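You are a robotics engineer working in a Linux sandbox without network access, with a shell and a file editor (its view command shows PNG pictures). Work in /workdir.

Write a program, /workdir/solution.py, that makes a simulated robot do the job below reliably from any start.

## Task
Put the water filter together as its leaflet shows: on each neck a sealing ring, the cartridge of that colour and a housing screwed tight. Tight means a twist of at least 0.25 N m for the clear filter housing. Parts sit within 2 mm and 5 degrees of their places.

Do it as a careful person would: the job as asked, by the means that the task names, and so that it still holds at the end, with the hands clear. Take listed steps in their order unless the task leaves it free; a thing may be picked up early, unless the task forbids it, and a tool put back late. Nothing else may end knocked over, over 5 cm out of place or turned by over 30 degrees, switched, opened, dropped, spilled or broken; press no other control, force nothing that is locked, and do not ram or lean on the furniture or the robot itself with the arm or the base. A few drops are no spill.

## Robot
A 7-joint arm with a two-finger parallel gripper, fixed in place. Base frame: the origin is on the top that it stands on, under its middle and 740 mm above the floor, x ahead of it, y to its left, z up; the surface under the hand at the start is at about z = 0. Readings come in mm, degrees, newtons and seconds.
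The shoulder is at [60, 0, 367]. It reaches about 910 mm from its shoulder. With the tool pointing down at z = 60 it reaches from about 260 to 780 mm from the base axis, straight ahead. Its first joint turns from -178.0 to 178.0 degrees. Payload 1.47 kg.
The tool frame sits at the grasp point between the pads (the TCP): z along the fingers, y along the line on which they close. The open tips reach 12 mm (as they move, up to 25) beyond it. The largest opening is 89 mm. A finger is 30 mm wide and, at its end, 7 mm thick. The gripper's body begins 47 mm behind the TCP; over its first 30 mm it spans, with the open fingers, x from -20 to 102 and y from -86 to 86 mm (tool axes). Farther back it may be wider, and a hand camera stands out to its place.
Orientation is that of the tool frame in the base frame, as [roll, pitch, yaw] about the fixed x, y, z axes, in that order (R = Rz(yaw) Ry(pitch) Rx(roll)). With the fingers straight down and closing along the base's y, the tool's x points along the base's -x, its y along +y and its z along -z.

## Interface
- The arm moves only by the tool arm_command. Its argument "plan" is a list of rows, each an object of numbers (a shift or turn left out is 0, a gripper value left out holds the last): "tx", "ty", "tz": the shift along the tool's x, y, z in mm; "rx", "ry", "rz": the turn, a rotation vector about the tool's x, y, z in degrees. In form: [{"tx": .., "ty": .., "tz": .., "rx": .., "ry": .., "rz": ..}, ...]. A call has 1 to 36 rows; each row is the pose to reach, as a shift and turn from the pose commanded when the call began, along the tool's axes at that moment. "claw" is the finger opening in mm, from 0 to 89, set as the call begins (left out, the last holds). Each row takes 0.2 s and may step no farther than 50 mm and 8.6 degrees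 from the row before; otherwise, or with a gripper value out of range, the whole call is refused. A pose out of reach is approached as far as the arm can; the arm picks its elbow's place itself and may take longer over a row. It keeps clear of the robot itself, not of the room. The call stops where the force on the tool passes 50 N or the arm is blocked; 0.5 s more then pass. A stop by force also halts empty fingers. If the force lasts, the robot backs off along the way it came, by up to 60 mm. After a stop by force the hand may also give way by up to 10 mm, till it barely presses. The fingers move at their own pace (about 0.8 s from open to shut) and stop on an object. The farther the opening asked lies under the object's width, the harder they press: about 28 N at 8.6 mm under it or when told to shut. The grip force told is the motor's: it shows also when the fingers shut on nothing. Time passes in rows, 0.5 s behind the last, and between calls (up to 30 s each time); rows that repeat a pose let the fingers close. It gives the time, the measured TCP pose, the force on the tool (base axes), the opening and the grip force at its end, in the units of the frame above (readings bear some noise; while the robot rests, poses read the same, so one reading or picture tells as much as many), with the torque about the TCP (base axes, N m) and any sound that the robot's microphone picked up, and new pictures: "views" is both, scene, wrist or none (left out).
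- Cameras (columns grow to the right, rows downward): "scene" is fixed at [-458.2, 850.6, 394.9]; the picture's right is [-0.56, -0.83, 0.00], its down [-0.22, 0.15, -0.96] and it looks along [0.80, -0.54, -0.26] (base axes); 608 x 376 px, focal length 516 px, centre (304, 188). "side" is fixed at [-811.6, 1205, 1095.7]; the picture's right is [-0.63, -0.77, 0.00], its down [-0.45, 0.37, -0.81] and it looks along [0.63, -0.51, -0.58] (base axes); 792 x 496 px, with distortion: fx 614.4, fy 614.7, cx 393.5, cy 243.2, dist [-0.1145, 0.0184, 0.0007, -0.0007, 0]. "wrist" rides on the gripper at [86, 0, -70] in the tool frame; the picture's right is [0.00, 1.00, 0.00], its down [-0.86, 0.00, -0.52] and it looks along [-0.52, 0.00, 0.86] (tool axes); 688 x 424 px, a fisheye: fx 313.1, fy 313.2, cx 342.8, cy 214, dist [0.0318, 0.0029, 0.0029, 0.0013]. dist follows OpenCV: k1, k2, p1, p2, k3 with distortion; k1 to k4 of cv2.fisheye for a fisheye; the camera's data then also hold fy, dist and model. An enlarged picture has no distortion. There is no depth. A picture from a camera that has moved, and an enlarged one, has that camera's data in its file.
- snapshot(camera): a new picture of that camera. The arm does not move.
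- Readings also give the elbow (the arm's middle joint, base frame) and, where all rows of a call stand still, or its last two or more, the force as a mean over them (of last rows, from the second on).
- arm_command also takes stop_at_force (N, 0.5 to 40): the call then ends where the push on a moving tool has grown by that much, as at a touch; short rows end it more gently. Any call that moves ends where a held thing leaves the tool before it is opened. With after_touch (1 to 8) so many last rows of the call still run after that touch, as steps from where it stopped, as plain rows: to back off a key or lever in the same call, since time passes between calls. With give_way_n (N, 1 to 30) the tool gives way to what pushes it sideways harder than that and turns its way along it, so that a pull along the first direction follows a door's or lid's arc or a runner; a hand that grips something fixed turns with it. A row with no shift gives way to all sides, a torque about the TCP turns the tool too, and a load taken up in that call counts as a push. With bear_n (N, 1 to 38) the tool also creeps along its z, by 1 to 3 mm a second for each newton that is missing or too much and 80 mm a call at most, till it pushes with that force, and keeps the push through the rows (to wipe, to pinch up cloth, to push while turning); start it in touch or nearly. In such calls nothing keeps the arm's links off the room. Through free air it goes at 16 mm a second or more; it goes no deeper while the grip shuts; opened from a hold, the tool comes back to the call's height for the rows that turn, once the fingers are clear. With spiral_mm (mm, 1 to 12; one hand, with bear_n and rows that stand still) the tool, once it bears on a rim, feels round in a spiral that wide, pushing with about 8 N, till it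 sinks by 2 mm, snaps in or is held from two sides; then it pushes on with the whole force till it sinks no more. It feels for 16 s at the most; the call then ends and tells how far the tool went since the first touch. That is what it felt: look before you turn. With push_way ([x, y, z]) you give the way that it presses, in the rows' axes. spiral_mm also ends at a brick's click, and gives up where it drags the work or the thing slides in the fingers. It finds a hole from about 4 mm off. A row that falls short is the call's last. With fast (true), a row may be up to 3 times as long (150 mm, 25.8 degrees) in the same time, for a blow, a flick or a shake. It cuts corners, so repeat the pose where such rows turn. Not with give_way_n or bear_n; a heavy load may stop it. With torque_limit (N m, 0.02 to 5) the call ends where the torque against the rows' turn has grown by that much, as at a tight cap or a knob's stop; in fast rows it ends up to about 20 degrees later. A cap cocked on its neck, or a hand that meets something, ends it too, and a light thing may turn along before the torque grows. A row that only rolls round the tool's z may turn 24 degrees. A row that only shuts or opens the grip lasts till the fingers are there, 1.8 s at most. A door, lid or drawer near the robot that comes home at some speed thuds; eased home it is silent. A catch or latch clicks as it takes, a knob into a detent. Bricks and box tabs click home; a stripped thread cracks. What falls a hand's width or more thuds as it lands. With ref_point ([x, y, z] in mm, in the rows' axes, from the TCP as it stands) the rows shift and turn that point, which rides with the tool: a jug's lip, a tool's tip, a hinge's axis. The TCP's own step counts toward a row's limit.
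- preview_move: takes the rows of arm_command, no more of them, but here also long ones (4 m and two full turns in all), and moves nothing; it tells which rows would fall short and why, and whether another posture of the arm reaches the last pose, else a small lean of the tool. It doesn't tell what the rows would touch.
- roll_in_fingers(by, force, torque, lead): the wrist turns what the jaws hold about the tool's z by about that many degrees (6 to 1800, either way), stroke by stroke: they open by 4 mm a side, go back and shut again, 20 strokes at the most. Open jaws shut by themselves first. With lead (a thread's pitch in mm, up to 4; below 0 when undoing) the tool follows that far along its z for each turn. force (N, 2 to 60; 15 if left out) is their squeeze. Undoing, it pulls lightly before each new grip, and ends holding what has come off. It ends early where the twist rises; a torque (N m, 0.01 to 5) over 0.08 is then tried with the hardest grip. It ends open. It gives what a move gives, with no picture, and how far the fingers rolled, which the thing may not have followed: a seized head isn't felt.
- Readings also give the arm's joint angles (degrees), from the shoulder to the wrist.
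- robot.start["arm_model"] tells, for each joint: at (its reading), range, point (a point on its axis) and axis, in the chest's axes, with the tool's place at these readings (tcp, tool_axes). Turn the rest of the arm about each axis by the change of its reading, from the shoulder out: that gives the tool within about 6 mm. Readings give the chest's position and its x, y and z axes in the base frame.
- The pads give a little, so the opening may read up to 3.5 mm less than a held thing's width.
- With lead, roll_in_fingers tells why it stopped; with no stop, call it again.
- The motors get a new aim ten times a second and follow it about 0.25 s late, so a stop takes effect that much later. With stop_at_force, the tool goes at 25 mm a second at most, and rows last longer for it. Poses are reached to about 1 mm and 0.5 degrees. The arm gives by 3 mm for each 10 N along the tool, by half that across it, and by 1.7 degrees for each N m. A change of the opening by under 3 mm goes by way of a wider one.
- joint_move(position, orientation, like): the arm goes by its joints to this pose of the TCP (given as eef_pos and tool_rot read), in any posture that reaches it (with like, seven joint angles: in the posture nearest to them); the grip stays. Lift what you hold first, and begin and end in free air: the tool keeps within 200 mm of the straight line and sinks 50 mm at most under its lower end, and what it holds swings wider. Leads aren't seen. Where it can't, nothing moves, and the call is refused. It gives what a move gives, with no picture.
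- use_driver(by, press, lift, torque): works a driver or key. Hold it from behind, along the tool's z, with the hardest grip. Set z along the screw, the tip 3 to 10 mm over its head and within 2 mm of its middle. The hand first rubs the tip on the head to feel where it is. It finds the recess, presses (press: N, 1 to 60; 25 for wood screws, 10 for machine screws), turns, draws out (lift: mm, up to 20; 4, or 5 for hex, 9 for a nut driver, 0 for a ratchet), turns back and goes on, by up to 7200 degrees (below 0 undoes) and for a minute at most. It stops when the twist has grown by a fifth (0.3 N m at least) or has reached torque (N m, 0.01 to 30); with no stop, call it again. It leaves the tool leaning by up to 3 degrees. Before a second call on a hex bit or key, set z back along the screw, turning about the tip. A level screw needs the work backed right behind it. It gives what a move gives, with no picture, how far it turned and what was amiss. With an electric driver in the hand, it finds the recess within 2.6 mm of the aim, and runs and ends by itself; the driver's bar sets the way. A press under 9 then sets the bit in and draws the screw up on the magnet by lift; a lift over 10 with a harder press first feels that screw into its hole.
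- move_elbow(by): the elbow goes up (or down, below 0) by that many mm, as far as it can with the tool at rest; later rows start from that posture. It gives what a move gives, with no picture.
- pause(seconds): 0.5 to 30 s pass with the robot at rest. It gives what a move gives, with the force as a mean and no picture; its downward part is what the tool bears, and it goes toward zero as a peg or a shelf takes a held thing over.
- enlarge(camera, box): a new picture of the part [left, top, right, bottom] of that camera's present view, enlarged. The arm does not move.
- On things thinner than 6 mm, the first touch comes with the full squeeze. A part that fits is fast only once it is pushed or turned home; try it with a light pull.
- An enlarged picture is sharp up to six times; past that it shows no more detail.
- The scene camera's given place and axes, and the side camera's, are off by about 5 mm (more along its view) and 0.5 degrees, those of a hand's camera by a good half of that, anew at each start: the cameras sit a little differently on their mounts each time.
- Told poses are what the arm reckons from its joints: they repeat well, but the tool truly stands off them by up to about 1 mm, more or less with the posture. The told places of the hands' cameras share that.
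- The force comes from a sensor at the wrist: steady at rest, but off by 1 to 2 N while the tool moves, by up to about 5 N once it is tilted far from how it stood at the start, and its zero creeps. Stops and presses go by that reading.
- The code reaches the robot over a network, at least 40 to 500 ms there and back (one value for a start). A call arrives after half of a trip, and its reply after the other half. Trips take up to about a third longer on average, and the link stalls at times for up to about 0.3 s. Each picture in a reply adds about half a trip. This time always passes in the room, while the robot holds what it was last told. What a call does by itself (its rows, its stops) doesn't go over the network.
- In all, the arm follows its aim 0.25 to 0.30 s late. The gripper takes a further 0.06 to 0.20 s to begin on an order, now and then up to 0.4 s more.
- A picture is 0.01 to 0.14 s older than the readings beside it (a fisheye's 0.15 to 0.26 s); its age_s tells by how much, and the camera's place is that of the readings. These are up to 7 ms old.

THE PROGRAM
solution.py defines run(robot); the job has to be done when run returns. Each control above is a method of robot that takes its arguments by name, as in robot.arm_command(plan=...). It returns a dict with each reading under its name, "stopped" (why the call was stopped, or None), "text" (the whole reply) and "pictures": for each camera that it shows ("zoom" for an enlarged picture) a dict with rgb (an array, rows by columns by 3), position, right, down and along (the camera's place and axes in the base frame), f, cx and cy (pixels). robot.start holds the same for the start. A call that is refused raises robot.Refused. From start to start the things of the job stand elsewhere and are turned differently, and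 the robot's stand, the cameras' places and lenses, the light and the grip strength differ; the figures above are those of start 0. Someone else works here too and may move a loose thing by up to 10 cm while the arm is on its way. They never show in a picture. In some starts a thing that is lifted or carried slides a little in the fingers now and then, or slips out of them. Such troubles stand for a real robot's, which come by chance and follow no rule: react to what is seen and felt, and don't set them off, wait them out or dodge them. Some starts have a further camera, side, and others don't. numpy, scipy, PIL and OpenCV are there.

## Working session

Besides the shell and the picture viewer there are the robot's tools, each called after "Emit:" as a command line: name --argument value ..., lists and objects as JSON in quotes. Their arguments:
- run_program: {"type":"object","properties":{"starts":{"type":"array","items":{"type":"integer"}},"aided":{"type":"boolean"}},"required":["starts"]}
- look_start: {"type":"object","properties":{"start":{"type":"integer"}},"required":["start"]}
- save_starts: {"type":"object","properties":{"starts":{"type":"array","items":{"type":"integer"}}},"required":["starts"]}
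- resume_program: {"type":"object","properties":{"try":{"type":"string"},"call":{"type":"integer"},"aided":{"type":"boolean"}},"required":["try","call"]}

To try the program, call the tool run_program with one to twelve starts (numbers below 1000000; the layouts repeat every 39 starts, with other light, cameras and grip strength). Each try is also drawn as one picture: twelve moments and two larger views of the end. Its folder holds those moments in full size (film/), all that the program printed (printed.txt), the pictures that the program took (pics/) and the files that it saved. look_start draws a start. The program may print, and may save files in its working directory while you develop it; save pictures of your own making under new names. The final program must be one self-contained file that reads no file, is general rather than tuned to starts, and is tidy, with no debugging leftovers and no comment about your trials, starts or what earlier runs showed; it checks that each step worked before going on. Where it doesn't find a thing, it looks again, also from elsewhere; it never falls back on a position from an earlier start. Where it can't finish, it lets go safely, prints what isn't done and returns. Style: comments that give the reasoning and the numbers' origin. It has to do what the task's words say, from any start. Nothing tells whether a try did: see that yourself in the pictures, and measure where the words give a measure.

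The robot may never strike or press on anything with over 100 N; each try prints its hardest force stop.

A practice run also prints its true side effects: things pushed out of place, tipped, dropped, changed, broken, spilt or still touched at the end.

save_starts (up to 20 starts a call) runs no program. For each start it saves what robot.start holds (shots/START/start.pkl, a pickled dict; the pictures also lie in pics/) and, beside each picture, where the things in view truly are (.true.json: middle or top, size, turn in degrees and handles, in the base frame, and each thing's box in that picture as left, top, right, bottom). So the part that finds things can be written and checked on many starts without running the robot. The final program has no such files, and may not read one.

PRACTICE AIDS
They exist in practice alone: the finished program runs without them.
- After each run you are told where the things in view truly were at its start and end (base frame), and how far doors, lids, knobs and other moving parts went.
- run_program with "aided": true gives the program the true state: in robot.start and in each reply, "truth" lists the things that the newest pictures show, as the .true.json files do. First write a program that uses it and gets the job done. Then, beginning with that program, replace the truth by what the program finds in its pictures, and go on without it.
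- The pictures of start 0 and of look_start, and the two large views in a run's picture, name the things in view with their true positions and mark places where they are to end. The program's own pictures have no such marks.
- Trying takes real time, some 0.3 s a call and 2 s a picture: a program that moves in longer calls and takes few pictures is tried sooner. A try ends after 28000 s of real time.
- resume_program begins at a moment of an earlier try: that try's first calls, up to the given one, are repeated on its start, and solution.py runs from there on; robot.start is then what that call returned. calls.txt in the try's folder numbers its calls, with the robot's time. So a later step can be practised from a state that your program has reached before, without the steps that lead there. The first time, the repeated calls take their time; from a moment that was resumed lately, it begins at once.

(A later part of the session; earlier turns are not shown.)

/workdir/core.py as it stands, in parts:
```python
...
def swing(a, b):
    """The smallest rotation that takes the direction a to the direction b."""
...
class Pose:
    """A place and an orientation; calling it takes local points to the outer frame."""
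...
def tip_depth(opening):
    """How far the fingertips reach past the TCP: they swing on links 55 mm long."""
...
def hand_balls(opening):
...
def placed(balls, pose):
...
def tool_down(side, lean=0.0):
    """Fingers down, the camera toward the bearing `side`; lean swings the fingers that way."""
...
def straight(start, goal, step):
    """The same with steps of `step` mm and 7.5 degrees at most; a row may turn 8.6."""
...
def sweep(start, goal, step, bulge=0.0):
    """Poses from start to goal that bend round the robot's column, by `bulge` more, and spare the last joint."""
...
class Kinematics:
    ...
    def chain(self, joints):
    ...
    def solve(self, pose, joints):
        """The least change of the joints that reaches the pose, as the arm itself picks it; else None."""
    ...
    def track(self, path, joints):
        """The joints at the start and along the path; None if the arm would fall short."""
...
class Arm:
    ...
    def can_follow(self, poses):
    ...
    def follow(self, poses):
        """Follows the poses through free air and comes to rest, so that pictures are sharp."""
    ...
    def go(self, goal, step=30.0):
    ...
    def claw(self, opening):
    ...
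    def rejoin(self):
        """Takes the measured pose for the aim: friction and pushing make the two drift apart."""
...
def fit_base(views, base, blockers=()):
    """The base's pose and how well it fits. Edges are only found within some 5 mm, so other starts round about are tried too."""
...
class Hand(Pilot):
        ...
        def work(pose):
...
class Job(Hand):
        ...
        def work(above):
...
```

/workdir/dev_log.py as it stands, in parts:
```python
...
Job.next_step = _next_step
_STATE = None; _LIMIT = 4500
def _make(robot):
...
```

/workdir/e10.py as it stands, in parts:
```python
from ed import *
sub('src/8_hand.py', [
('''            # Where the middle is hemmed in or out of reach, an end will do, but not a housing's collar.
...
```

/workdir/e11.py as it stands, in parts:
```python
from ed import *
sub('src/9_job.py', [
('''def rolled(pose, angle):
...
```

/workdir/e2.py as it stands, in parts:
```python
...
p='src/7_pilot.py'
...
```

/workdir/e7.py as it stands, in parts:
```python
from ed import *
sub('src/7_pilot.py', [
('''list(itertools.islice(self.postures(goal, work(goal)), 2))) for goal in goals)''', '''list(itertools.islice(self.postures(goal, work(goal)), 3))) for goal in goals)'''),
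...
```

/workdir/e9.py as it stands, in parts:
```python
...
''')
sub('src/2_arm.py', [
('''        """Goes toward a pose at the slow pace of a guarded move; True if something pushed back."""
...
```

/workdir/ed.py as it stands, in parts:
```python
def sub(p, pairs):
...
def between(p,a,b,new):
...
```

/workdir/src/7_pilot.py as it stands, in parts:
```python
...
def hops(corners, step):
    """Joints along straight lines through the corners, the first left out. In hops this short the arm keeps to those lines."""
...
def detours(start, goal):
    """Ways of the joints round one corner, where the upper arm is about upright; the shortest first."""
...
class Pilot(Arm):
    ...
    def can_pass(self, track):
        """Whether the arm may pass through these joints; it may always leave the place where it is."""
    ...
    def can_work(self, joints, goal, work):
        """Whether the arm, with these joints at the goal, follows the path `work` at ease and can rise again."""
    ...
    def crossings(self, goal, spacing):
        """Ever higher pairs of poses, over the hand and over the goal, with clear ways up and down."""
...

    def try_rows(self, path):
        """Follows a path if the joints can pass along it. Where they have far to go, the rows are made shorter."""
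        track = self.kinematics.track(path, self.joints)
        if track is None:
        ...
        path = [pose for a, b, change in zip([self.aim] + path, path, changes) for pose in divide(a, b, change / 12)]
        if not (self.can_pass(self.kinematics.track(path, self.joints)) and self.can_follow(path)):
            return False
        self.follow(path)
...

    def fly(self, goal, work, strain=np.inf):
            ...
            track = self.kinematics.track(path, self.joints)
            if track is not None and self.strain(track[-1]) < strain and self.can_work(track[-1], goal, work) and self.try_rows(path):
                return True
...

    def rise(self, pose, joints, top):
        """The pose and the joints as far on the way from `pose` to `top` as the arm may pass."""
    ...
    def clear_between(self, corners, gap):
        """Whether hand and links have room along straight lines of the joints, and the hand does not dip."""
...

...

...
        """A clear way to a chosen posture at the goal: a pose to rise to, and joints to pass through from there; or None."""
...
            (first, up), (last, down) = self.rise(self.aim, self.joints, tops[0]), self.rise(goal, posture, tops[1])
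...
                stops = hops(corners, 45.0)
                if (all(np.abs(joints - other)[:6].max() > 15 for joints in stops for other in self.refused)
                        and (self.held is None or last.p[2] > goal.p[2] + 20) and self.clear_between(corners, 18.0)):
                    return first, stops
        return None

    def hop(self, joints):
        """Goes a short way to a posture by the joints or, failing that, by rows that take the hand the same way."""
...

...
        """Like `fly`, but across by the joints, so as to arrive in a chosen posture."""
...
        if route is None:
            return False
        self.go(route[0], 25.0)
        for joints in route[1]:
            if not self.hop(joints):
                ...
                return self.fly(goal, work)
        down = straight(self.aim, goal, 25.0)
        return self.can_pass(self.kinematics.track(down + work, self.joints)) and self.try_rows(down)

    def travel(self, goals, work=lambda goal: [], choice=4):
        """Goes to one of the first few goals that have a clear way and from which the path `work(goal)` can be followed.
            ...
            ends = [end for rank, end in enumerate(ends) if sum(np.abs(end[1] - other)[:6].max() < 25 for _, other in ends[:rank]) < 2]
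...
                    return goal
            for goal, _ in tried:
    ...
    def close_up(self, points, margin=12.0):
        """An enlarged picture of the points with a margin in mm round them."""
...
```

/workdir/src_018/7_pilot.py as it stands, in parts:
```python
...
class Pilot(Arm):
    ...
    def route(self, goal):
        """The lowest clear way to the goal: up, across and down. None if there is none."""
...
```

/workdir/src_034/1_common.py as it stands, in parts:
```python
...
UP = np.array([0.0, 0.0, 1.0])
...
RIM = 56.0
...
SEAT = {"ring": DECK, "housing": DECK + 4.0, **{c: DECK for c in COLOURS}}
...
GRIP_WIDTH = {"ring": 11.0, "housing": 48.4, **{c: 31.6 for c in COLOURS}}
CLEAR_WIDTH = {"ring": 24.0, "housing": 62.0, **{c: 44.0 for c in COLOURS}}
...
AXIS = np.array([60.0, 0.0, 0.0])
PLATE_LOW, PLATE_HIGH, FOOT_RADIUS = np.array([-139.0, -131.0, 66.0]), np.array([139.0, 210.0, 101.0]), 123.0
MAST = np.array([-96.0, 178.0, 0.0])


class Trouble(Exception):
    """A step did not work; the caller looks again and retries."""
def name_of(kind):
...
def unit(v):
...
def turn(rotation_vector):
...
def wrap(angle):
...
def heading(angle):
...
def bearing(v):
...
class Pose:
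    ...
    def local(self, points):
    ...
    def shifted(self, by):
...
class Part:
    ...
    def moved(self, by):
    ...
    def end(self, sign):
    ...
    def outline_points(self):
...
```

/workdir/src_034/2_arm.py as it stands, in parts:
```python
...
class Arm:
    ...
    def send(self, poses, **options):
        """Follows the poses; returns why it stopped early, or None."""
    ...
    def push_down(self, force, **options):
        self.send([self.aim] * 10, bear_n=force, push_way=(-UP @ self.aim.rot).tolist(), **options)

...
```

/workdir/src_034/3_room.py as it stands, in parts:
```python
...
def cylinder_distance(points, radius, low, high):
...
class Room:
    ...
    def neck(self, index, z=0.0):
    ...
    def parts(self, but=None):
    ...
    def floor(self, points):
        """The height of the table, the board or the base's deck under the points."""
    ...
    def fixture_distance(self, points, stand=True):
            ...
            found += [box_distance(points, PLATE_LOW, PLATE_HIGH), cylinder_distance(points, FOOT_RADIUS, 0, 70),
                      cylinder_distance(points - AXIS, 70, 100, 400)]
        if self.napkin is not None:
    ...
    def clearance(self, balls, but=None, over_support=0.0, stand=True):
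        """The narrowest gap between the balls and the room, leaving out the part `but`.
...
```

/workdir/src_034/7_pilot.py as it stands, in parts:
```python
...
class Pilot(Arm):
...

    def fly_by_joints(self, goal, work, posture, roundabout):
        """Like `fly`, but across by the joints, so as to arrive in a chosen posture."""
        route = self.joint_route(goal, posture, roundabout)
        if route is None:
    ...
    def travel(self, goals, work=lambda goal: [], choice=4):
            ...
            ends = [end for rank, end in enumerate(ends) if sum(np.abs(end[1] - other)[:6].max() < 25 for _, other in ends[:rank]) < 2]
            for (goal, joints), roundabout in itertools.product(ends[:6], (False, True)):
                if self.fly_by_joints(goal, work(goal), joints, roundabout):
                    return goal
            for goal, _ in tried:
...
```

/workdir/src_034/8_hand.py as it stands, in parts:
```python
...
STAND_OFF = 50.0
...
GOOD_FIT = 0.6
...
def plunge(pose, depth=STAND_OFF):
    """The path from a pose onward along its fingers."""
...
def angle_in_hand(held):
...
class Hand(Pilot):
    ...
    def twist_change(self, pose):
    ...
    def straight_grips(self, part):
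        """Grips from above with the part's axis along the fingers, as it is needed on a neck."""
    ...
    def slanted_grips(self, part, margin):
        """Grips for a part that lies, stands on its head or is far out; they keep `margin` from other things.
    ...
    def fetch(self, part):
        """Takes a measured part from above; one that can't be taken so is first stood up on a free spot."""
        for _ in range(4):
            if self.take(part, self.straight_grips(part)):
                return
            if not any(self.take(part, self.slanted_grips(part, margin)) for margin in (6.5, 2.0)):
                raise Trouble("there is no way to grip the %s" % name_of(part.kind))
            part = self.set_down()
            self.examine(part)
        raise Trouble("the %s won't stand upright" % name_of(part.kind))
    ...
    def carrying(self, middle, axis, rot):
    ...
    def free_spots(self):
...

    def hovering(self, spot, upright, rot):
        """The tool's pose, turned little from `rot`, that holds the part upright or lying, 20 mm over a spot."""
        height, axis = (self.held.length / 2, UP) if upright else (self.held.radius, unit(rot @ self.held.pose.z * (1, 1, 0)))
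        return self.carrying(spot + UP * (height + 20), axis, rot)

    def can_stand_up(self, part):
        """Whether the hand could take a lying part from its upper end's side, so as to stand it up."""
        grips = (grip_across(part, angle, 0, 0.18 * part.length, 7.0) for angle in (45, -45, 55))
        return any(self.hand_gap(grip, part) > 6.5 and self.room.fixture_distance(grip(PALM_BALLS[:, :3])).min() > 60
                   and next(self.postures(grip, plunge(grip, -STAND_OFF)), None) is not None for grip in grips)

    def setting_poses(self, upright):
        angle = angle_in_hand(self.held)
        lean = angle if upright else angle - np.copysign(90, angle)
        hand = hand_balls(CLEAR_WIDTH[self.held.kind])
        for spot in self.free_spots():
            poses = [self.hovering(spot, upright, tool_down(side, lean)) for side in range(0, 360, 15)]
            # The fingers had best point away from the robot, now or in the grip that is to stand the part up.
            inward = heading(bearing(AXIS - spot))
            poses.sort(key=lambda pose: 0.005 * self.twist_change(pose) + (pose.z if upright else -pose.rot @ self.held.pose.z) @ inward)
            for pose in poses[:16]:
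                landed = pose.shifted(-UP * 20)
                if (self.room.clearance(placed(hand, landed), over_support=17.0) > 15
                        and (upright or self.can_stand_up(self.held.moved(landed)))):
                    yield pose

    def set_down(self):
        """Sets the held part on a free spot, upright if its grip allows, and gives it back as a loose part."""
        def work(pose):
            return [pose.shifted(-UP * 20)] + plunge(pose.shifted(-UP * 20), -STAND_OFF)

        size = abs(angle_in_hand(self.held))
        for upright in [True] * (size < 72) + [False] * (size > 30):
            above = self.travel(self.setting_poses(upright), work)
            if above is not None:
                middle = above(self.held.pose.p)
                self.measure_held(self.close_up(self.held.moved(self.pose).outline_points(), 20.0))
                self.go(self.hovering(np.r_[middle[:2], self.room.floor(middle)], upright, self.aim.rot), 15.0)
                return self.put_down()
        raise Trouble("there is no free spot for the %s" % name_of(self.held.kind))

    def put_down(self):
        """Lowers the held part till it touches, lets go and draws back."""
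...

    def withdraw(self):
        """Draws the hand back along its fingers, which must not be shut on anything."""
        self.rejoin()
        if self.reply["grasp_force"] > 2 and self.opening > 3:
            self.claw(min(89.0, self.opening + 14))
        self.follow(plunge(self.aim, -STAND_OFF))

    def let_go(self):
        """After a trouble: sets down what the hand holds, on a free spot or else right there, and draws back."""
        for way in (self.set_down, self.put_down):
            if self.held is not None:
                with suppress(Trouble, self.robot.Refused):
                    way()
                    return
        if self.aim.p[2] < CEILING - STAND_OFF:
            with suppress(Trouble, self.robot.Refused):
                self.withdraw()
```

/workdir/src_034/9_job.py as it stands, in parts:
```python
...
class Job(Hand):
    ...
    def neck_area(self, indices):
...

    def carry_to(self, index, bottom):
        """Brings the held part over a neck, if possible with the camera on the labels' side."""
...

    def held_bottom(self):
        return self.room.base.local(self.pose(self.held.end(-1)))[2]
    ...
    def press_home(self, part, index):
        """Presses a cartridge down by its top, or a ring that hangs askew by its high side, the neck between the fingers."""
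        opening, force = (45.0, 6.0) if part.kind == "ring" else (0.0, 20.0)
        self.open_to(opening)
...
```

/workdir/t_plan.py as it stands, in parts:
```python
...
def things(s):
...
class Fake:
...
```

```bash
cd /workdir; export OMP_NUM_THREADS=1 OPENBLAS_NUM_THREADS=1; cat ed.py; python3 - <<'EOF'
from ed import *
between('src/7_pilot.py','    def joint_route(self','    def hop(self','''    def level_ways(self, first, last, start, goal):
        """Ways of the joints that keep the hand low and upright: their straight line, drawn onto a sweep from `first` to `last`."""
        kinematics, line = self.kinematics, hops([start, goal], 35.0)
        for bulge in (100.0, 175.0, 250.0):
            poses, way = sweep(first, last, 10.0, bulge), [start]
            for count, joints in enumerate(line[:-1], 1):
                pose, tool = poses[count * len(poses) // len(line)], kinematics.chain(joints)[2]
                way.append(kinematics.solve(Pose(pose.p, swing(tool.z, pose.z) @ tool.rot), joints))
            if all(joints is not None for joints in way) and np.abs(np.diff(way + [goal], axis=0)).max() < 70:
                yield way + [goal]

    def joint_route(self, goal, posture, manner):
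        """A clear way to a chosen posture at the goal: a pose to rise to, and joints to pass through from there; or None."""
        for tops in self.crossings(goal, 80.0 if manner == "roundabout" else 40.0):
            (first, up), (last, down) = self.rise(self.aim, self.joints, tops[0]), self.rise(goal, posture, tops[1])
            ways = {"level": self.level_ways(first, last, up, down), "direct": [[up, down]], "roundabout": detours(up, down)}
            for corners in ways[manner]:
                stops = hops(corners, 45.0)
                if (all(np.abs(joints - other)[:6].max() > 15 for joints in stops for other in self.refused)
                        and (self.held is None or last.p[2] > goal.p[2] + 20) and self.clear_between(corners, 18.0)):
                    return first, stops
        return None

''')
sub('src/7_pilot.py',[('def fly_by_joints(self, goal, work, posture, roundabout):','def fly_by_joints(self, goal, work, posture, manner):'),
('route = self.joint_route(goal, posture, roundabout)','route = self.joint_route(goal, posture, manner)'),
('''            for (goal, joints), roundabout in itertools.product(ends[:6], (False, True)):
                if self.fly_by_joints(goal, work(goal), joints, roundabout):
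''','''            for (goal, joints), manner in itertools.product(ends[:6], ("level", "direct", "roundabout")[self.held is None:]):
                if self.fly_by_joints(goal, work(goal), joints, manner):
''')])
EOF
./build.sh; (timeout 550 python3 t_plan.py 16 2 1 6 21 > o1.txt &  timeout 550 python3 t_plan.py 12 13 24 7 29 > o2.txt; wait); cat o1.txt o2.txt
```

```text
def sub(p, pairs):
    s=open(p).read()
    for a,b in pairs:
        assert s.count(a)==1,(p,a[:60],s.count(a))
        s=s.replace(a,b)
    open(p,'w').write(s)
def between(p,a,b,new):
    s=open(p).read(); i=s.index(a); j=s.index(b,i) if b else len(s); open(p,'w').write(s[:i]+new+s[j:])
16 0 t1098 calls 361 pics 51 sets 1 blind 0 detours 23 hops 92/46 ref 19/2 lev 13 jump 14 short 0 cpu 111  jmax167 tops 350/47 284/27 320/51 405/57 317/47 333/52 436/62 120/64 435/62 458/62
2 0 t1061 calls 347 pics 47 sets 0 blind 0 detours 22 hops 90/39 ref 15/2 lev 12 jump 20 short 0 cpu 105  jmax151 tops 374/48 462/67 506/70 382/56 397/56 359/53 427/64 420/60 576/74 J7x54
1 0 t929 calls 285 pics 51 sets 1 blind 0 detours 14 hops 51/23 ref 6/0 lev 29 jump 16 short 0 cpu 75  jmax151 tops 247/33 284/37 384/56 365/60 510/68 478/65
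6 0 t1089 calls 340 pics 55 sets 2 blind 0 detours 18 hops 67/35 ref 11/0 lev 30 jump 11 short 0 cpu 98  jmax142 tops 124/1 284/31 191/28 206/0 382/56 318/47 267/0 360/52 493/65
21 0 t1028 calls 320 pics 47 sets 0 blind 0 detours 19 hops 67/31 ref 18/0 lev 31 jump 23 short 0 cpu 100  jmax145 tops 244/29 164/2 339/50 403/56 413/58 422/61 397/65 403/57
12 0 t1047 calls 338 pics 47 sets 0 blind 0 detours 22 hops 82/37 ref 21/1 lev 29 jump 14 short 0 cpu 114  jmax166 tops 306/55 284/27 557/76 590/77 325/48 408/56 436/62 435/60 388/56 J7x54
13 0 t1115 calls 366 pics 55 sets 2 blind 0 detours 23 hops 85/36 ref 18/1 lev 29 jump 14 short 0 cpu 114  jmax167 tops 350/47 488/69 561/76 341/49 305/47 346/52 405/60 404/60 388/55
24 0 t960 calls 298 pics 51 sets 1 blind 0 detours 16 hops 55/27 ref 3/0 lev 30 jump 11 short 0 cpu 74  jmax158 tops 244/30 244/33 109/64 359/54 335/51 451/62 519/67
7 0 t1078 calls 345 pics 51 sets 1 blind 0 detours 20 hops 81/44 ref 9/0 lev 31 jump 20 short 0 cpu 115  jmax146 tops 471/64 271/48 506/70 377/55 484/64 352/50 446/63 467/62 168/46 377/55
29 0 t1080 calls 349 pics 51 sets 1 blind 0 detours 21 hops 84/40 ref 7/0 lev 31 jump 12 short 0 cpu 86  jmax164 tops 124/1 244/28 208/3 211/1 390/56 108/45 456/62 268/2 266/4
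```

```bash
cd /workdir; export OMP_NUM_THREADS=1 OPENBLAS_NUM_THREADS=1; cp src_034/7_pilot.py src/7_pilot.py; python3 - <<'EOF'
from ed import *
sub('src/7_pilot.py',[
('''    def try_rows(self, path):
        """Follows a path if the joints can pass along it. Where they have far to go, the rows are made shorter."""
''','''    def try_rows(self, path, work=()):
        """Follows a path if the arm can pass along it and along `work` after it. Where the joints have far to go, rows are made shorter."""
'''),
('''        if not (self.can_pass(self.kinematics.track(path, self.joints)) and self.can_follow(path)):
''','''        if not (self.can_pass(self.kinematics.track([*path, *work], self.joints)) and self.can_follow([*path, *work])):
'''),
('''and self.can_work(track[-1], goal, work) and self.try_rows(path):''','''and self.can_work(track[-1], goal, work) and self.try_rows(path, work):'''),
('''        if route is None:
            return False
        self.go(route[0], 25.0)
''','''        if route is None or not self.try_rows(straight(self.aim, route[0], 25.0)):
            return False
'''),
('''        down = straight(self.aim, goal, 25.0)
        return self.can_pass(self.kinematics.track(down + work, self.joints)) and self.try_rows(down)
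''','''        return self.try_rows(straight(self.aim, goal, 25.0), work)
'''),
])
sub('src/3_room.py',[('cylinder_distance(points - AXIS, 70, 100, 400)','cylinder_distance(points - AXIS, COLUMN_RADIUS, 100, 400)')])
sub('src/1_common.py',[('''MAST = np.array([-96.0, 178.0, 0.0])
''','''MAST = np.array([-96.0, 178.0, 0.0])
# The arm stops itself 68 mm from its first axis; 14 mm more leave room to lean the hand.
COLUMN_RADIUS = 82.0
''')])
sub('src/8_hand.py',[
('''            if self.take(part, self.straight_grips(part)):
                return
            if not any(self.take(part, self.slanted_grips(part, margin)) for margin in (6.5, 2.0)):
''','''            if self.take(part, self.straight_grips(part)):
                # A leaning ring may be caught by a corner of the pads only. It then reads thinner, and would turn between them.
                if self.opening > GRIP_WIDTH[part.kind] - 2.5:
                    return
            elif not any(self.take(part, self.slanted_grips(part, margin)) for margin in (6.5, 2.0)):
'''),
('''Takes a measured part from above; one that can't be taken so is first stood up on a free spot.''','''Takes a measured part from above; one that can't be taken well so is first stood up on a free spot.'''),
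])
between('src/8_hand.py','    def hovering(self','    def can_stand_up','''    def hovering(self, spot, upright, rot):
        """The tool's pose, turned little from `rot`, that holds the part upright or lying, 20 mm over a spot."""
        if self.held.kind == "ring":
            # A ring falls flat by itself, so the hand need not lean.
            depth = max(tip_depth(self.opening), self.held.outline_points()[:, 2].max())
            return Pose(spot + UP * (depth + 20) - rot @ self.held.pose.p * (1, 1, 0), rot)
        height, axis = (self.held.length / 2, UP) if upright else (self.held.radius, unit(rot @ self.held.pose.z * (1, 1, 0)))
        return self.carrying(spot + UP * (height + 20), axis, rot)

    def landing_gap(self, pose):
        """The opened hand's room 20 mm under a pose; it may come 17 mm nearer to the table than to other things."""
        return self.room.clearance(placed(hand_balls(CLEAR_WIDTH[self.held.kind]), pose.shifted(-UP * 20)), over_support=17.0)

''')
between('src/8_hand.py','    def setting_poses(self','    def put_down','''    def setting_poses(self, upright):
        angle = 0.0 if self.held.kind == "ring" else angle_in_hand(self.held)
        lean = angle if upright else angle - np.copysign(90, angle)
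        for spot in self.free_spots():
            poses = [self.hovering(spot, upright, tool_down(side, lean)) for side in range(0, 360, 15)]
            # The fingers had best point away from the robot, now or in the grip that is to stand the part up.
            inward = heading(bearing(AXIS - spot))
            poses.sort(key=lambda pose: 0.005 * self.twist_change(pose) + (pose.z if upright else -pose.rot @ self.held.pose.z) @ inward)
            for pose in poses[:16]:
                if self.landing_gap(pose) > 15 and (upright or self.can_stand_up(self.held.moved(pose.shifted(-UP * 20)))):
                    yield pose

    def set_down(self):
        """Sets the held part on a free spot, upright if its grip allows, and gives it back as a loose part."""
        def work(pose):
            return [pose.shifted(-UP * 20)] + plunge(pose.shifted(-UP * 20), -STAND_OFF)

        size = 0.0 if self.held.kind == "ring" else abs(angle_in_hand(self.held))
        for upright in [True] * (size < 72) + [False] * (size > 30):
            above = self.travel(self.setting_poses(upright), work)
            if above is not None:
                middle = above(self.held.pose.p)
                self.measure_held(self.close_up(self.held.moved(self.pose).outline_points(), 20.0))
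                better = self.hovering(np.r_[middle[:2], self.room.floor(middle)], upright, self.aim.rot)
                if self.landing_gap(better) > 10:
                    self.try_rows(straight(self.aim, better, 15.0), work(better))
                return self.put_down()
        raise Trouble("there is no free spot for the %s" % name_of(self.held.kind))

''')
between('src/8_hand.py','    def withdraw(self','    def let_go','''    def withdraw(self):
        """Draws the hand back along its fingers, which must not be shut on anything.

        Where the robot's own body or a joint's end bars that, the hand rolls a little and swerves outward.
        """
        self.rejoin()
        if self.reply["grasp_force"] > 2 and self.opening > 3:
            self.claw(min(89.0, self.opening + 14))
        plain, gap = plunge(self.aim, -STAND_OFF), min(3.0, self.gap(self.aim) - 2)
        outward, escapes = heading(bearing(self.aim.p - AXIS)), []
        for swerve, roll in itertools.product((0, 8, 20, 50), (0, 20, -20, 45, -45)):
            rolled = self.aim @ Pose(rot=turn(UP * roll))
            escapes.append(straight(self.aim, rolled, 10.0) + straight(rolled, rolled.shifted(outward * swerve - rolled.z * STAND_OFF), 10.0))
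        paths = itertools.chain([plain], (path for path in escapes[1:] if all(self.gap(pose) > gap for pose in path)))
        self.follow(next(filter(self.can_follow, paths), plain))

''')
between('src/9_job.py','    def carry_to(self','    def held_bottom','''    def way_down(self, above):
        """The path from a pose over a neck to a little under where the held part is let go, and of drawing back from there."""
        bottom = self.room.base.local(above(self.held.end(-1)))[2]
        last = above.shifted(UP * ((RIM if self.held.kind == "ring" else SEAT[self.held.kind]) - bottom - 4))
        return straight(above, last, 10.0) + plunge(last, -STAND_OFF)

    def gap_at_neck(self, index, rot):
        """The opened hand's room where it lets go of the held part."""
        kind = self.held.kind
        pose = self.over_neck(index, RIM if kind == "ring" else SEAT[kind], rot)
        return self.room.clearance(placed(hand_balls(CLEAR_WIDTH[kind]), pose), over_support=15.0)

    def carry_to(self, index, bottom, unlike=None):
        """Brings the held part over a neck, if possible with the camera on the labels' side, but not toward the bearing `unlike`."""
        sides = self.room.base.yaw - 90 + np.array(sorted(range(-165, 181, 15), key=abs))
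        turns = [tool_down(side) for side in sides if unlike is None or abs(wrap(side - unlike)) > 40]
        goals = (self.over_neck(index, bottom, rot) for rot in turns if self.gap_at_neck(index, rot) > 8)
        if self.travel(goals, self.way_down, 8) is None:
            raise Trouble("there is no way to the neck")

    def align(self, index, bottom):
        """Lines the held part up with the neck. Both are measured in one picture, so the camera's errors cancel."""
        room = self.room
        for _ in range(4):
            nearby = [other for other in range(3) if abs(other - index) < 2]
            view = self.close_up(np.vstack([self.neck_area(nearby), self.held.moved(self.pose).outline_points()]))
            self.measure_held(view)
            if abs(angle_in_hand(self.held)) > 15:
                raise Trouble("the %s has turned in the fingers" % name_of(self.held.kind))
            base, quality = fit_base([view], room.base, room.parts() + [self.held.moved(self.pose)])
            if quality < GOOD_FIT - 0.1:
                raise Trouble("the filter base is not where it was")
            room.base = base
            goal = self.over_neck(index, bottom, self.aim.rot)
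            near = np.linalg.norm(goal.p - self.pose.p) < 6
            # The hand leans as much as the part has turned in it; where it has no room for that, it comes from another side.
            if self.gap_at_neck(index, goal.rot) < 0 or not self.try_rows(straight(self.aim, goal, 15.0), self.way_down(goal)):
                self.carry_to(index, bottom, self.aim.yaw)
            elif near:
                return
        raise Trouble("the %s does not stay put in the fingers" % name_of(self.held.kind))

''')
EOF
./build.sh
(timeout 570 python3 t_plan.py 16 2 1 6 21 > o1.txt &  timeout 570 python3 t_plan.py 12 13 24 7 29 > o2.txt; wait); cat o1.txt o2.txt
```

```text
16 0 t1098 calls 358 pics 51 sets 1 blind 0 detours 23 hops 89/43 ref 14/2 lev 13 jump 11 short 0 cpu 94  jmax164 tops 350/47 284/27 444/43 405/57 317/47 333/52 436/62 400/65 435/62 464/63
2 0 t1056 calls 343 pics 47 sets 0 blind 0 detours 22 hops 87/38 ref 9/1 lev 12 jump 12 short 0 cpu 79  jmax151 tops 374/48 284/29 286/30 362/54 397/56 359/53 427/64 420/60 576/74 J7x54
1 0 t929 calls 285 pics 51 sets 1 blind 0 detours 14 hops 51/23 ref 4/0 lev 29 jump 12 short 0 cpu 64  jmax151 tops 246/33 284/37 384/56 365/60 510/68 478/65
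6 0 t1090 calls 338 pics 55 sets 2 blind 0 detours 18 hops 65/33 ref 10/0 lev 30 jump 11 short 0 cpu 77  jmax142 tops 324/45 284/31 191/28 231/4 382/56 318/47 280/1 356/52 493/65
21 0 t1030 calls 319 pics 47 sets 0 blind 0 detours 19 hops 66/30 ref 18/0 lev 31 jump 12 short 0 cpu 83  jmax145 tops 244/29 324/35 338/50 403/56 413/58 422/61 397/65 403/57
12 0 t1047 calls 333 pics 47 sets 0 blind 0 detours 21 hops 78/36 ref 18/1 lev 31 jump 11 short 0 cpu 94  jmax166 tops 306/55 284/27 557/76 590/77 584/76 408/56 435/62 435/60 388/58 J7x36
13 0 t1116 calls 367 pics 55 sets 2 blind 0 detours 23 hops 86/37 ref 17/1 lev 29 jump 11 short 0 cpu 85  jmax164 tops 350/47 488/69 313/36 336/48 305/47 346/52 405/60 406/60 448/62
24 0 t962 calls 299 pics 51 sets 1 blind 0 detours 16 hops 56/28 ref 3/0 lev 30 jump 11 short 0 cpu 63  jmax158 tops 244/30 244/33 359/77 359/54 335/51 451/62 519/67
7 0 t1077 calls 340 pics 51 sets 1 blind 0 detours 20 hops 76/40 ref 6/0 lev 30 jump 12 short 0 cpu 99  jmax161 tops 471/64 284/29 286/30 373/55 484/65 606/77 446/63 467/62 192/45 377/55
29 0 t1075 calls 342 pics 51 sets 1 blind 0 detours 21 hops 77/33 ref 7/0 lev 28 jump 12 short 0 cpu 85  jmax164 tops 324/45 244/28 324/38 229/6 390/56 228/45 456/62 291/19 350/6
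```

```bash
cd /workdir; export OMP_NUM_THREADS=1 OPENBLAS_NUM_THREADS=1; mkdir -p off; cp core.py t_plan.py off/; ln -sfn ../shots off/shots; (cd off; nohup sh -c 'python3 t_plan.py 25 26 32 27 30 15 18 36 0 38 14 11 5 28 31 33 9 4 > a.txt' >/dev/null 2>&1 & nohup sh -c 'python3 t_plan.py 3 8 10 17 19 20 22 23 34 35 37 > b.txt' >/dev/null 2>&1 &) ; grep "roll_in\|screw_tight" runs/034_start41/log.txt | cut -c1-170 | awk 'NR%3==1' | head -40; python3 t_plan.py -v 2 | tail -32
```

```text
 670  1129 1636  >screw_tight (housing@[271.5 -37.9 101. ]/[ 0. -0. 57.], 0)
 678  1158 1698   roll_in_fingers [271.6 -37.  137.3] [ 97. -15. -96. 152. 150. -30. 128.] [16. 11.  1.] 60.00 1 None
 684  1186 1759   roll_in_fingers [273.2 -37.3 136.7] [ 97. -14. -96. 153. 150. -29. 128.] [16. 19. -1.] 60.00 1 None
 690  1214 1817   roll_in_fingers [272.1 -37.5 136.2] [ 97. -15. -97. 152. 150. -29. 127.] [15.  9.  1.] 60.00 1 None
 696  1243 1875   roll_in_fingers [272.  -36.2 136.4] [ 97. -15. -96. 152. 150. -29. 127.] [13. 11.  0.] 60.00 1 None
 702  1271 1940   roll_in_fingers [270.7 -36.5 137.3] [ 97. -14. -96. 153. 150. -30. 128.] [20. 13.  1.] 60.00 1 None
 708  1299 2028   roll_in_fingers [267.9 -33.2 138.4] [ 92. -20. -87. 155. 140. -32. 109.] [16. 20.  0.] 46.00 2 the twist at the wrist rose to the torque asked for
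 759  1426 2255   roll_in_fingers [209.5 -93.5 137. ] [ 60. -31. -73. 165. 127. -38. -51.] [17. 13.  1.] 60.00 1 None
 765  1454 2314   roll_in_fingers [208.5 -93.3 137.1] [ 59. -29. -72. 165. 129. -36. -54.] [8. 9. 1.] 60.00 1 None
 771  1482 2378   roll_in_fingers [209.6 -93.7 137. ] [ 59. -28. -72. 164. 129. -36. -54.] [16. 15.  1.] 60.00 1 None
 777  1511 2441   roll_in_fingers [209.6 -93.6 138. ] [ 59. -29. -73. 164. 130. -36. -55.] [17. 23.  0.] 60.00 1 None
 783  1539 2514   roll_in_fingers [209.6 -93.8 139.3] [ 58. -29. -72. 164. 130. -36. -55.] [16. 23.  0.] 60.00 1 None
 789  1568 2590   roll_in_fingers [209.6 -93.7 139.9] [ 58. -28. -71. 164. 130. -36. -56.] [11. 17.  1.] 60.00 1 None
 832  1673 2806  >screw_tight (housing@[ 148.8 -156.8  100.6]/[ 0. -0. 57.], 2)
 840  1700 2887   roll_in_fingers [ 149.  -156.9  136.5] [-151.  -24.   74.  162. -135.  -33.   46.] [10. 25.  0.] 60.00 2 None
 846  1748 3001   roll_in_fingers [ 150.3 -156.2  136.8] [-143.  -12.   72.  159. -154.  -27.   11.] [14. 12.  0.] 60.00 2 None
 852  1812 3114   roll_in_fingers [ 149.6 -156.8  137.9] [-154.  -34.   74.  165. -124.  -40.   50.] [21. 18.  0.] 60.00 1 None
 858  1868 3231   roll_in_fingers [ 150.1 -157.   138.8] [-153.  -29.   74.  164. -129.  -37.   38.] [16. 22.  1.] 60.00 2 None
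 864  1907 3313   roll_in_fingers [ 149.7 -155.9  140.9] [-156.  -40.   75.  166. -120.  -46.   90.] [13. 23.  0.] 60.00 1 None
 870  1936 3393   roll_in_fingers [ 149.  -156.2  141.4] [-155.  -39.   74.  166. -120.  -45.   90.] [17. 11.  1.] 60.00 1 None
   took ring [462. -67.  22.] angle 0 [-11.  25.  -1. 143.   1.  12.  32.]
     travel carry_to [ 166. -173.  101.] hops 5 [-122.   23.   79.  160.  124.  -27.  145.] 11.7s
fit white 0
     travel face [ 252. -258.  177.] hops 4 [-53. -12.  -1. 158.  -0.  34.  76.] 1.5s
   took white [ 247. -264.   52.] angle 0 [-53.   9.  -1. 158.   1.  12.  74.]
     travel carry_to [271. -38. 148.] hops 4 [ 90. -37. -81. 158. 123. -45. 147.] 7.2s
fit black 1
     travel face [ 200. -378.  177.] hops 4 [-68.   3.  -2. 142.   0.  36. -31.] 1.5s
   took black [ 206. -383.   52.] angle 0 [-66.  19.  -3. 141.   3.  20.  43.]
      LOW 12 ['place', 'carry_to', 'travel', 'travel', 'fly_by_joints', 'try_rows', 'follow', 'send'] [ 384. -370.  397.] [-12. -23. -27. 146.  73.  -6.  92.]
      LOW 12 ['place', 'carry_to', 'travel', 'travel', 'fly_by_joints', 'try_rows', 'follow', 'send'] [ 384. -370.  397.] [-12. -23. -27. 146.  73.  -6.  92.]
     travel carry_to [211. -98. 148.] hops 5 [ 52. -23. -69. 161. 140. -34. 139.] 5.9s
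fit orange 2
     travel face [-130. -296.  165.] hops 4 [-120.   -4.   -3.  153.   -0.   31.   77.] 2.3s
   took orange [-137. -294.   40.] angle 0 [-115.   15.   -7.  152.    8.   13.  -51.]
     travel carry_to [ 151. -158.  148.] hops 4 [  29.  -29.  -71.  162.  132.  -38. -149.] 8.6s
fit housing 0
     travel face [ 330. -102.  188.] hops 5 [-21. -21.  -0. 164.  -0.  37.  31.] 1.9s
   took housing [ 335. -108.   63.] angle 0 [ -5.   1. -16. 164.   2.  15. -46.]
     travel carry_to [271. -38. 222.] hops 4 [ 75. -39. -63. 152. 138. -56.  75.] 8.1s
     travel come_over [271. -38. 187.] hops 1 [ 85. -46. -72. 156. 126. -57.  97.] 7.6s
fit housing 1
     travel face [345. 167. 188.] hops 3 [ 29. -12.   1. 156.   0.  36.  76.] 1.2s
   took housing [350. 162.  63.] angle 0 [ 29.   6.   1. 157.  -0.  17.  75.]
     travel carry_to [211. -98. 222.] hops 4 [ 43. -39. -53. 158. 142. -55. 141.] 11.2s
     travel come_over [211. -98. 187.] hops 0 [ 54. -45. -63. 162. 130. -54. 112.] 4.9s
fit housing 2
     travel face [545. -30. 188.] hops 5 [ -4.  14.   0. 124.  -0.  42. -30.] 1.6s
   took housing [552. -27.  63.] angle 0 [  4.  27.  -7. 123.   7.  30.  40.]
     travel carry_to [ 151. -158.  222.] hops 4 [ 17. -39. -54. 157. 142. -55. 114.] 12.1s
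     travel come_over [ 151. -158.  187.] hops 0 [ 27. -45. -64. 162. 130. -55.  97.] 7.0s
2 0 t1056 calls 343 pics 47 sets 0 blind 0 detours 22 hops 87/38 ref 9/1 lev 12 jump 12 short 0 cpu 137  jmax151 tops 374/48 284/29 286/30 362/54 397/56 359/53 427/64 420/60 576/74 J7x54
```

```bash
cd /workdir; cat runs/034_start60/printed.txt | cut -c1-200; n=$(grep -n "press_home" runs/034_start60/log.txt | head -1 | cut -d: -f1); sed -n "$((n-22)),$((n+75))p" runs/034_start60/log.txt | grep -v "pic \|joint_move\|find_\|travel  -> P" | cut -c1-175
```

```text
Looking again, because the ring does not sit home
The filter is put together.
 101   158  244  >sits_home (ring@[  28.5 -220.3   57.7]/[ 0.  0. 57.], 1)
 102   158  247   fit_part  -> (ring@[  28.8 -220.1   45.6]/[ 2. -2. 57.], 0.37)
 116   180  275   fit_base  -> (P[  29.3 -219.8    0.1]/y179.6/l0, 0.99)
 116   180  275   fit_part  -> (ring@[  29.2 -220.    48.6]/[-6. -1. 57.], 0.65)
 116   180  275  sits_home  -> False
 116   180  275  >examine (ring@[  28.5 -220.3   57.7]/[ 0.  0. 57.])
 122   189  289   measure_part (ring@[  29.7 -219.5   51.2]/[-13.  -4.  56.], 0.91)
 122   189  289  >press_home (ring@[  29.7 -219.5   51.2]/[-13.  -4.  56.], 1)
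 123   191  291   claw (45.00) -> None | P[  43.5 -240.6  180. ]/y-53.2/l15 w45.1 F [ 0.1 -0.6  0.3] J [-74. -20. -14. 162. -17.  52. -22.] None
 131   210  315   feel (P[  29.3 -219.8   68. ]/y-28.8/l0) -> True | P[  30.1 -218.6   77.9]/y-28.9/l0 w45.1 F [-0.2 -0.1  0.3] J [ -44.   30.  -69.  159. -108.  -29.   29.] s
 132   213  320   push_down (6.00) -> None | P[  29.5 -219.2   67. ]/y-28.9/l0 w45.6 F [-0.9 -0.1  6.7] J [ -49.   30.  -65.  160. -103.  -27.   23.] None
 133   214  323  >sits_home (ring@[  29.7 -219.5   51.2]/[-13.  -4.  56.], 1)
 134   214  325   fit_part  -> (ring@[  29.3 -220.2   41.8]/[ 1. -0. 57.], 0.96)
 134   214  325  sits_home  -> True
 134   214  325 >fit (ring, 2)
 134   214  325  >examine (ring@[ 231.6 -375.    21.2]/[-1. -1. 57.])
 145   230  343   measure_part (ring@[ 229.6 -374.    21.4]/[ 0. -0. 57.], 1.00)
 145   230  343  >take (ring@[ 229.6 -374.    21.4]/[ 0. -0. 57.])
 146   232  344   claw (24.00) -> None | P[ 234.1 -367.2  146.1]/y-110.4/l0 w24.0 F [-0.4 -0.2  0.3] J [-59.   8.  -5. 142.   1.  30.  45.] None
 149   234  348   fit_part  -> (ring@[ 229.2 -374.    21.5]/[ 0. -0. 57.], 1.00)
 151   240  353   feel (P[ 250.5 -374.    43.4]/y-90.0/l0) -> True | P[ 250.6 -374.2   44.5]/y-90.1/l0 w24.0 F [-0.5 -0.1  0.9] J [-60.  28.  -2. 138.   3.  15.  25.] stopped 
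 153   243  358   claw (0.00) -> None | P[ 250.7 -374.2   44.5]/y-90.1/l0 w11.1 F [-0.3 -0.5  0.6] J [-60.  28.  -2. 138.   3.  15.  25.] None
 153   243  358  take  -> True
 153   243  358  >place (2)
 160   261  394   >align (2, 76.00)
 161   261  396    fit_part  -> (ring@[ -56.8 -219.3   77.4]/[-1.  0. 57.], 1.00)
 161   261  396    held ring@[ 0.  21.3 23. ]/[  0.   0. -57.] => ring@[-0.  20.8 23.2]/[  1.  -0. -57.]
 161   261  396    fit_base  -> (P[  29.1 -220.4    0.1]/y179.5/l0, 1.00)
 163   265  402   feel (P[ -66.  -237.9   77.4]/y149.6/l1) -> True | P[ -66.  -238.1   81.7]/y149.6/l2 w10.8 F [ 0.2 -0.6  1. ] J [-32.  19. -68. 164.  61.  19.  51.] stopped 
 163   265  402   >release ()
 164   266  404    claw (24.00) -> None | P[ -66.6 -237.2   81.5]/y149.5/l2 w24.0 F [-0.2 -0.3  0. ] J [-32.  19. -69. 164.  61.  19.  51.] None
 165   268  405   release  -> ring@[ -56.  -219.9   58.4]/[ 0. -0. 57.]
 165   268  405  place  -> ring@[ -56.  -219.9   58.4]/[ 0. -0. 57.]
 165   268  405  >sits_home (ring@[ -56.  -219.9   58.4]/[ 0. -0. 57.], 2)
 166   268  407   fit_part  -> (ring@[ -55.7 -219.9   46.9]/[ 1. -1. 57.], 0.80)
 166   268  407  sits_home  -> False
 166   268  407  >examine (ring@[ -56.  -219.9   58.4]/[ 0. -0. 57.])
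 177   286  428   measure_part (ring@[ -55.3 -219.7   51.9]/[ 15.  -3. -55.], 0.84)
 177   286  428  >press_home (ring@[ -55.3 -219.7   51.9]/[-15.   3.  55.], 2)
 178   290  431   claw (45.00) -> None | P[ -60.4 -213.7  182.8]/y-57.7/l0 w45.1 F [-0.3 -0.4  0.3] J [-111.  -32.  -11.  172.   -9.   40.  -55.] None
 185   304  446   feel (P[ -55.9 -219.7   68. ]/y-41.6/l0) -> True | P[ -55.2 -218.9   79.9]/y-41.6/l0 w45.1 F [-0.3 -0.2  0.9] J [ -63.   37.  -69.  153. -108.  -36.   25.] s
 186   306  450   push_down (6.00) -> None | P[ -55.1 -219.3   78.9]/y-41.6/l0 w45.6 F [0.  0.5 4. ] J [ -64.   37.  -69.  153. -107.  -36.   25.] None
 187   307  452   claw (59.60) -> None | P[ -54.9 -219.4   76.7]/y-41.6/l0 w59.7 F [0.  0.  0.4] J [ -64.   37.  -68.  153. -107.  -36.   24.] None
 188   309  453  >sits_home (ring@[ -55.3 -219.7   51.9]/[-15.   3.  55.], 2)
 189   309  455   fit_part  -> (ring@[ -55.7 -219.5   43.6]/[ 0. -2. 57.], 0.25)
```

```bash
cd /workdir; grep -v "pic \|joint_move\|find_\|travel  -> P" runs/034_start60/log.txt | awk '$1>=189 && $1<=330' | cut -c1-175 | grep -n "press\|push\|feel\|sits\|measure_part\|fit \|fit_part" | head -40; grep -c press_home runs/03[234]_*/log.txt; cat off/a.txt off/b.txt | cut -c1-200
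```

```text
1: 189   309  455   fit_part  -> (ring@[ -55.7 -219.5   43.6]/[ 0. -2. 57.], 0.25)
3: 203   329  476   fit_part  -> (ring@[ -56.2 -218.9   49.9]/[-10.   8.  56.], 0.90)
4: 203   329  476  sits_home  -> False
5: 203   329  476 !fit Trouble('the ring does not sit home')
10: 241   383  540 >fit (ring, 2)
12: 247   397  557   measure_part (ring@[ -55.1 -219.3   51.1]/[-11.   8.  56.], 0.83)
13: 247   397  557  >press_home (ring@[ -55.1 -219.3   51.1]/[-11.   8.  56.], 2)
15: 256   418  577   feel (P[ -54.6 -218.6   68.1]/y-22.4/l0) -> True | P[ -54.2 -218.3   80.9]/y-22.3/l0 w44.8 F [-0.5 -0.4  0.5] J [ -62.   36.  -70.  154. -108.  -35.    6.] s
16: 257   421  582   push_down (6.00) -> None | P[ -54.  -218.5   77.1]/y-22.3/l0 w45.1 F [ 0.  -0.5  2.1] J [ -64.   36.  -68.  154. -107.  -35.    5.] None
17: 258   422  584  >sits_home (ring@[ -55.1 -219.3   51.1]/[-11.   8.  56.], 2)
18: 259   422  585   fit_part  -> (ring@[ -55.2 -219.6   42.3]/[ 0. -0. 57.], 0.95)
19: 259   422  585  sits_home  -> True
20: 259   422  585 >fit (white, 0)
22: 269   436  600   measure_part (white@[-249.  -424.6   51.1]/[-0.  0. 57.], 0.99)
26: 272   438  604   fit_part  -> (white@[-249.  -424.6   51. ]/[ 0. -0. 57.], 0.99)
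27: 274   444  608   feel (P[-249.  -424.6   82.7]/y-171.0/l0) -> False | P[-249.1 -424.3   82.4]/y-171.1/l0 w44.8 F [ 0.1 -0.5  0.4] J [-114.   34.  -12.  115.   13.   32.   36.
32: 287   470  656    fit_part  -> (white@[ 117.2 -221.3  116.6]/[ 1. -1. 57.], 0.87)
35: 289   475  664   feel (P[ 112.4 -216.6  112.1]/y134.4/l2) -> False | P[ 112.6 -216.7  112.2]/y134.3/l2 w31.6 F [-0.4 -0.5  0.2] J [ 31. -34. -92. 160. 112. -37.  46.] None
36: 290   478  670   push_down (15.00) -> None | P[ 113.8 -217.5  111.3]/y134.3/l2 w31.6 F [-0.1 -0.3 14. ] J [ 32. -34. -92. 160. 112. -37.  47.] None
41: 292   482  674  >sits_home (white@[ 115.7 -220.1   79.4]/[ 0.  0. 57.], 0)
42: 293   482  676   fit_part  -> (white@[ 114.3 -219.3   80.3]/[-0.  0. 57.], 0.95)
43: 293   482  676  sits_home  -> True
44: 293   482  676 >fit (black, 1)
46: 305   498  694   measure_part (black@[-258.9 -304.5   50.8]/[-0.  0. 57.], 0.99)
50: 308   500  698   fit_part  -> (black@[-258.8 -304.1   50.9]/[-0.  0. 57.], 0.98)
51: 310   505  702   feel (P[-258.8 -304.1   82.6]/y-91.3/l0) -> False | P[-259.  -304.    82.9]/y-91.6/l0 w44.3 F [-0.3 -0.6  0.5] J [-136.   23.    0.  135.    0.   22.  -45.] 
56: 325   534  756    fit_part  -> (black@[  29.4 -220.5  115.7]/[ 1. -1. 57.], 0.97)
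59: 327   539  763   feel (P[  28.4 -216.8  112.6]/y119.6/l1) -> False | P[  28.4 -217.2  113. ]/y119.6/l1 w31.6 F [-0.3 -1.  -0.2] J [ 10. -36. -92. 159. 114. -39.  38.] None
60: 328   542  768   push_down (15.00) -> None | P[  28.8 -217.9  111.5]/y119.5/l1 w31.6 F [ 1.1 -0.1 14.2] J [ 11. -36. -93. 159. 113. -39.  38.] None
65: 330   545  772  >sits_home (black@[  29.8 -220.3   79.1]/[ 0. -0. 57.], 1)
runs/032_start59/log.txt:1
runs/033_start67/log.txt:0
runs/033_start91/log.txt:0
runs/034_start41/log.txt:0
runs/034_start44/log.txt:0
runs/034_start55/log.txt:1
runs/034_start60/log.txt:3
runs/034_start70/log.txt:0
runs/034_start77/log.txt:1
25 0 t974 calls 300 pics 55 sets 2 blind 0 detours 15 hops 51/23 ref 25/1 lev 29 jump 12 short 0 cpu 93  jmax164 tops 364/42 276/47 323/1 613/80 354/51 422/60
3 0 t655 calls 182 pics 47 sets 0 blind 0 detours 4 hops 11/5 ref 3/0 lev 33 jump 13 short 0 cpu 48  jmax141 tops 244/19 290/9
8 0 t650 calls 190 pics 47 sets 0 blind 0 detours 6 hops 18/6 ref 16/1 lev 32 jump 11 short 0 cpu 45  jmax166 tops 135/0 314/11
10 0 t693 calls 202 pics 47 sets 0 blind 0 detours 5 hops 16/7 ref 7/1 lev 33 jump 11 short 0 cpu 49  jmax140 tops 137/1 448/61
17 0 t698 calls 196 pics 51 sets 1 blind 0 detours 4 hops 11/0 ref 0/0 lev 28 jump 13 short 0 cpu 20  jmax158 tops 
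```

```bash
cd /workdir; python3 - <<'EOF'
from ed import *
sub('src/9_job.py',[('opening, force = (45.0, 6.0) if part.kind == "ring" else (0.0, 20.0)','opening, force = (46.0, 10.0) if part.kind == "ring" else (0.0, 20.0)')])
sub('src/2_arm.py',[('self.send([self.aim] * 10, bear_n=force','self.send([self.aim] * 15, bear_n=force')])
EOF
sed -i 's/_LIMIT = 4500/_LIMIT = 6000/' dev_log.py; ./build.sh dev_log.py; rm -rf src_037; cp -r src src_037
```

```text
(no output)
```

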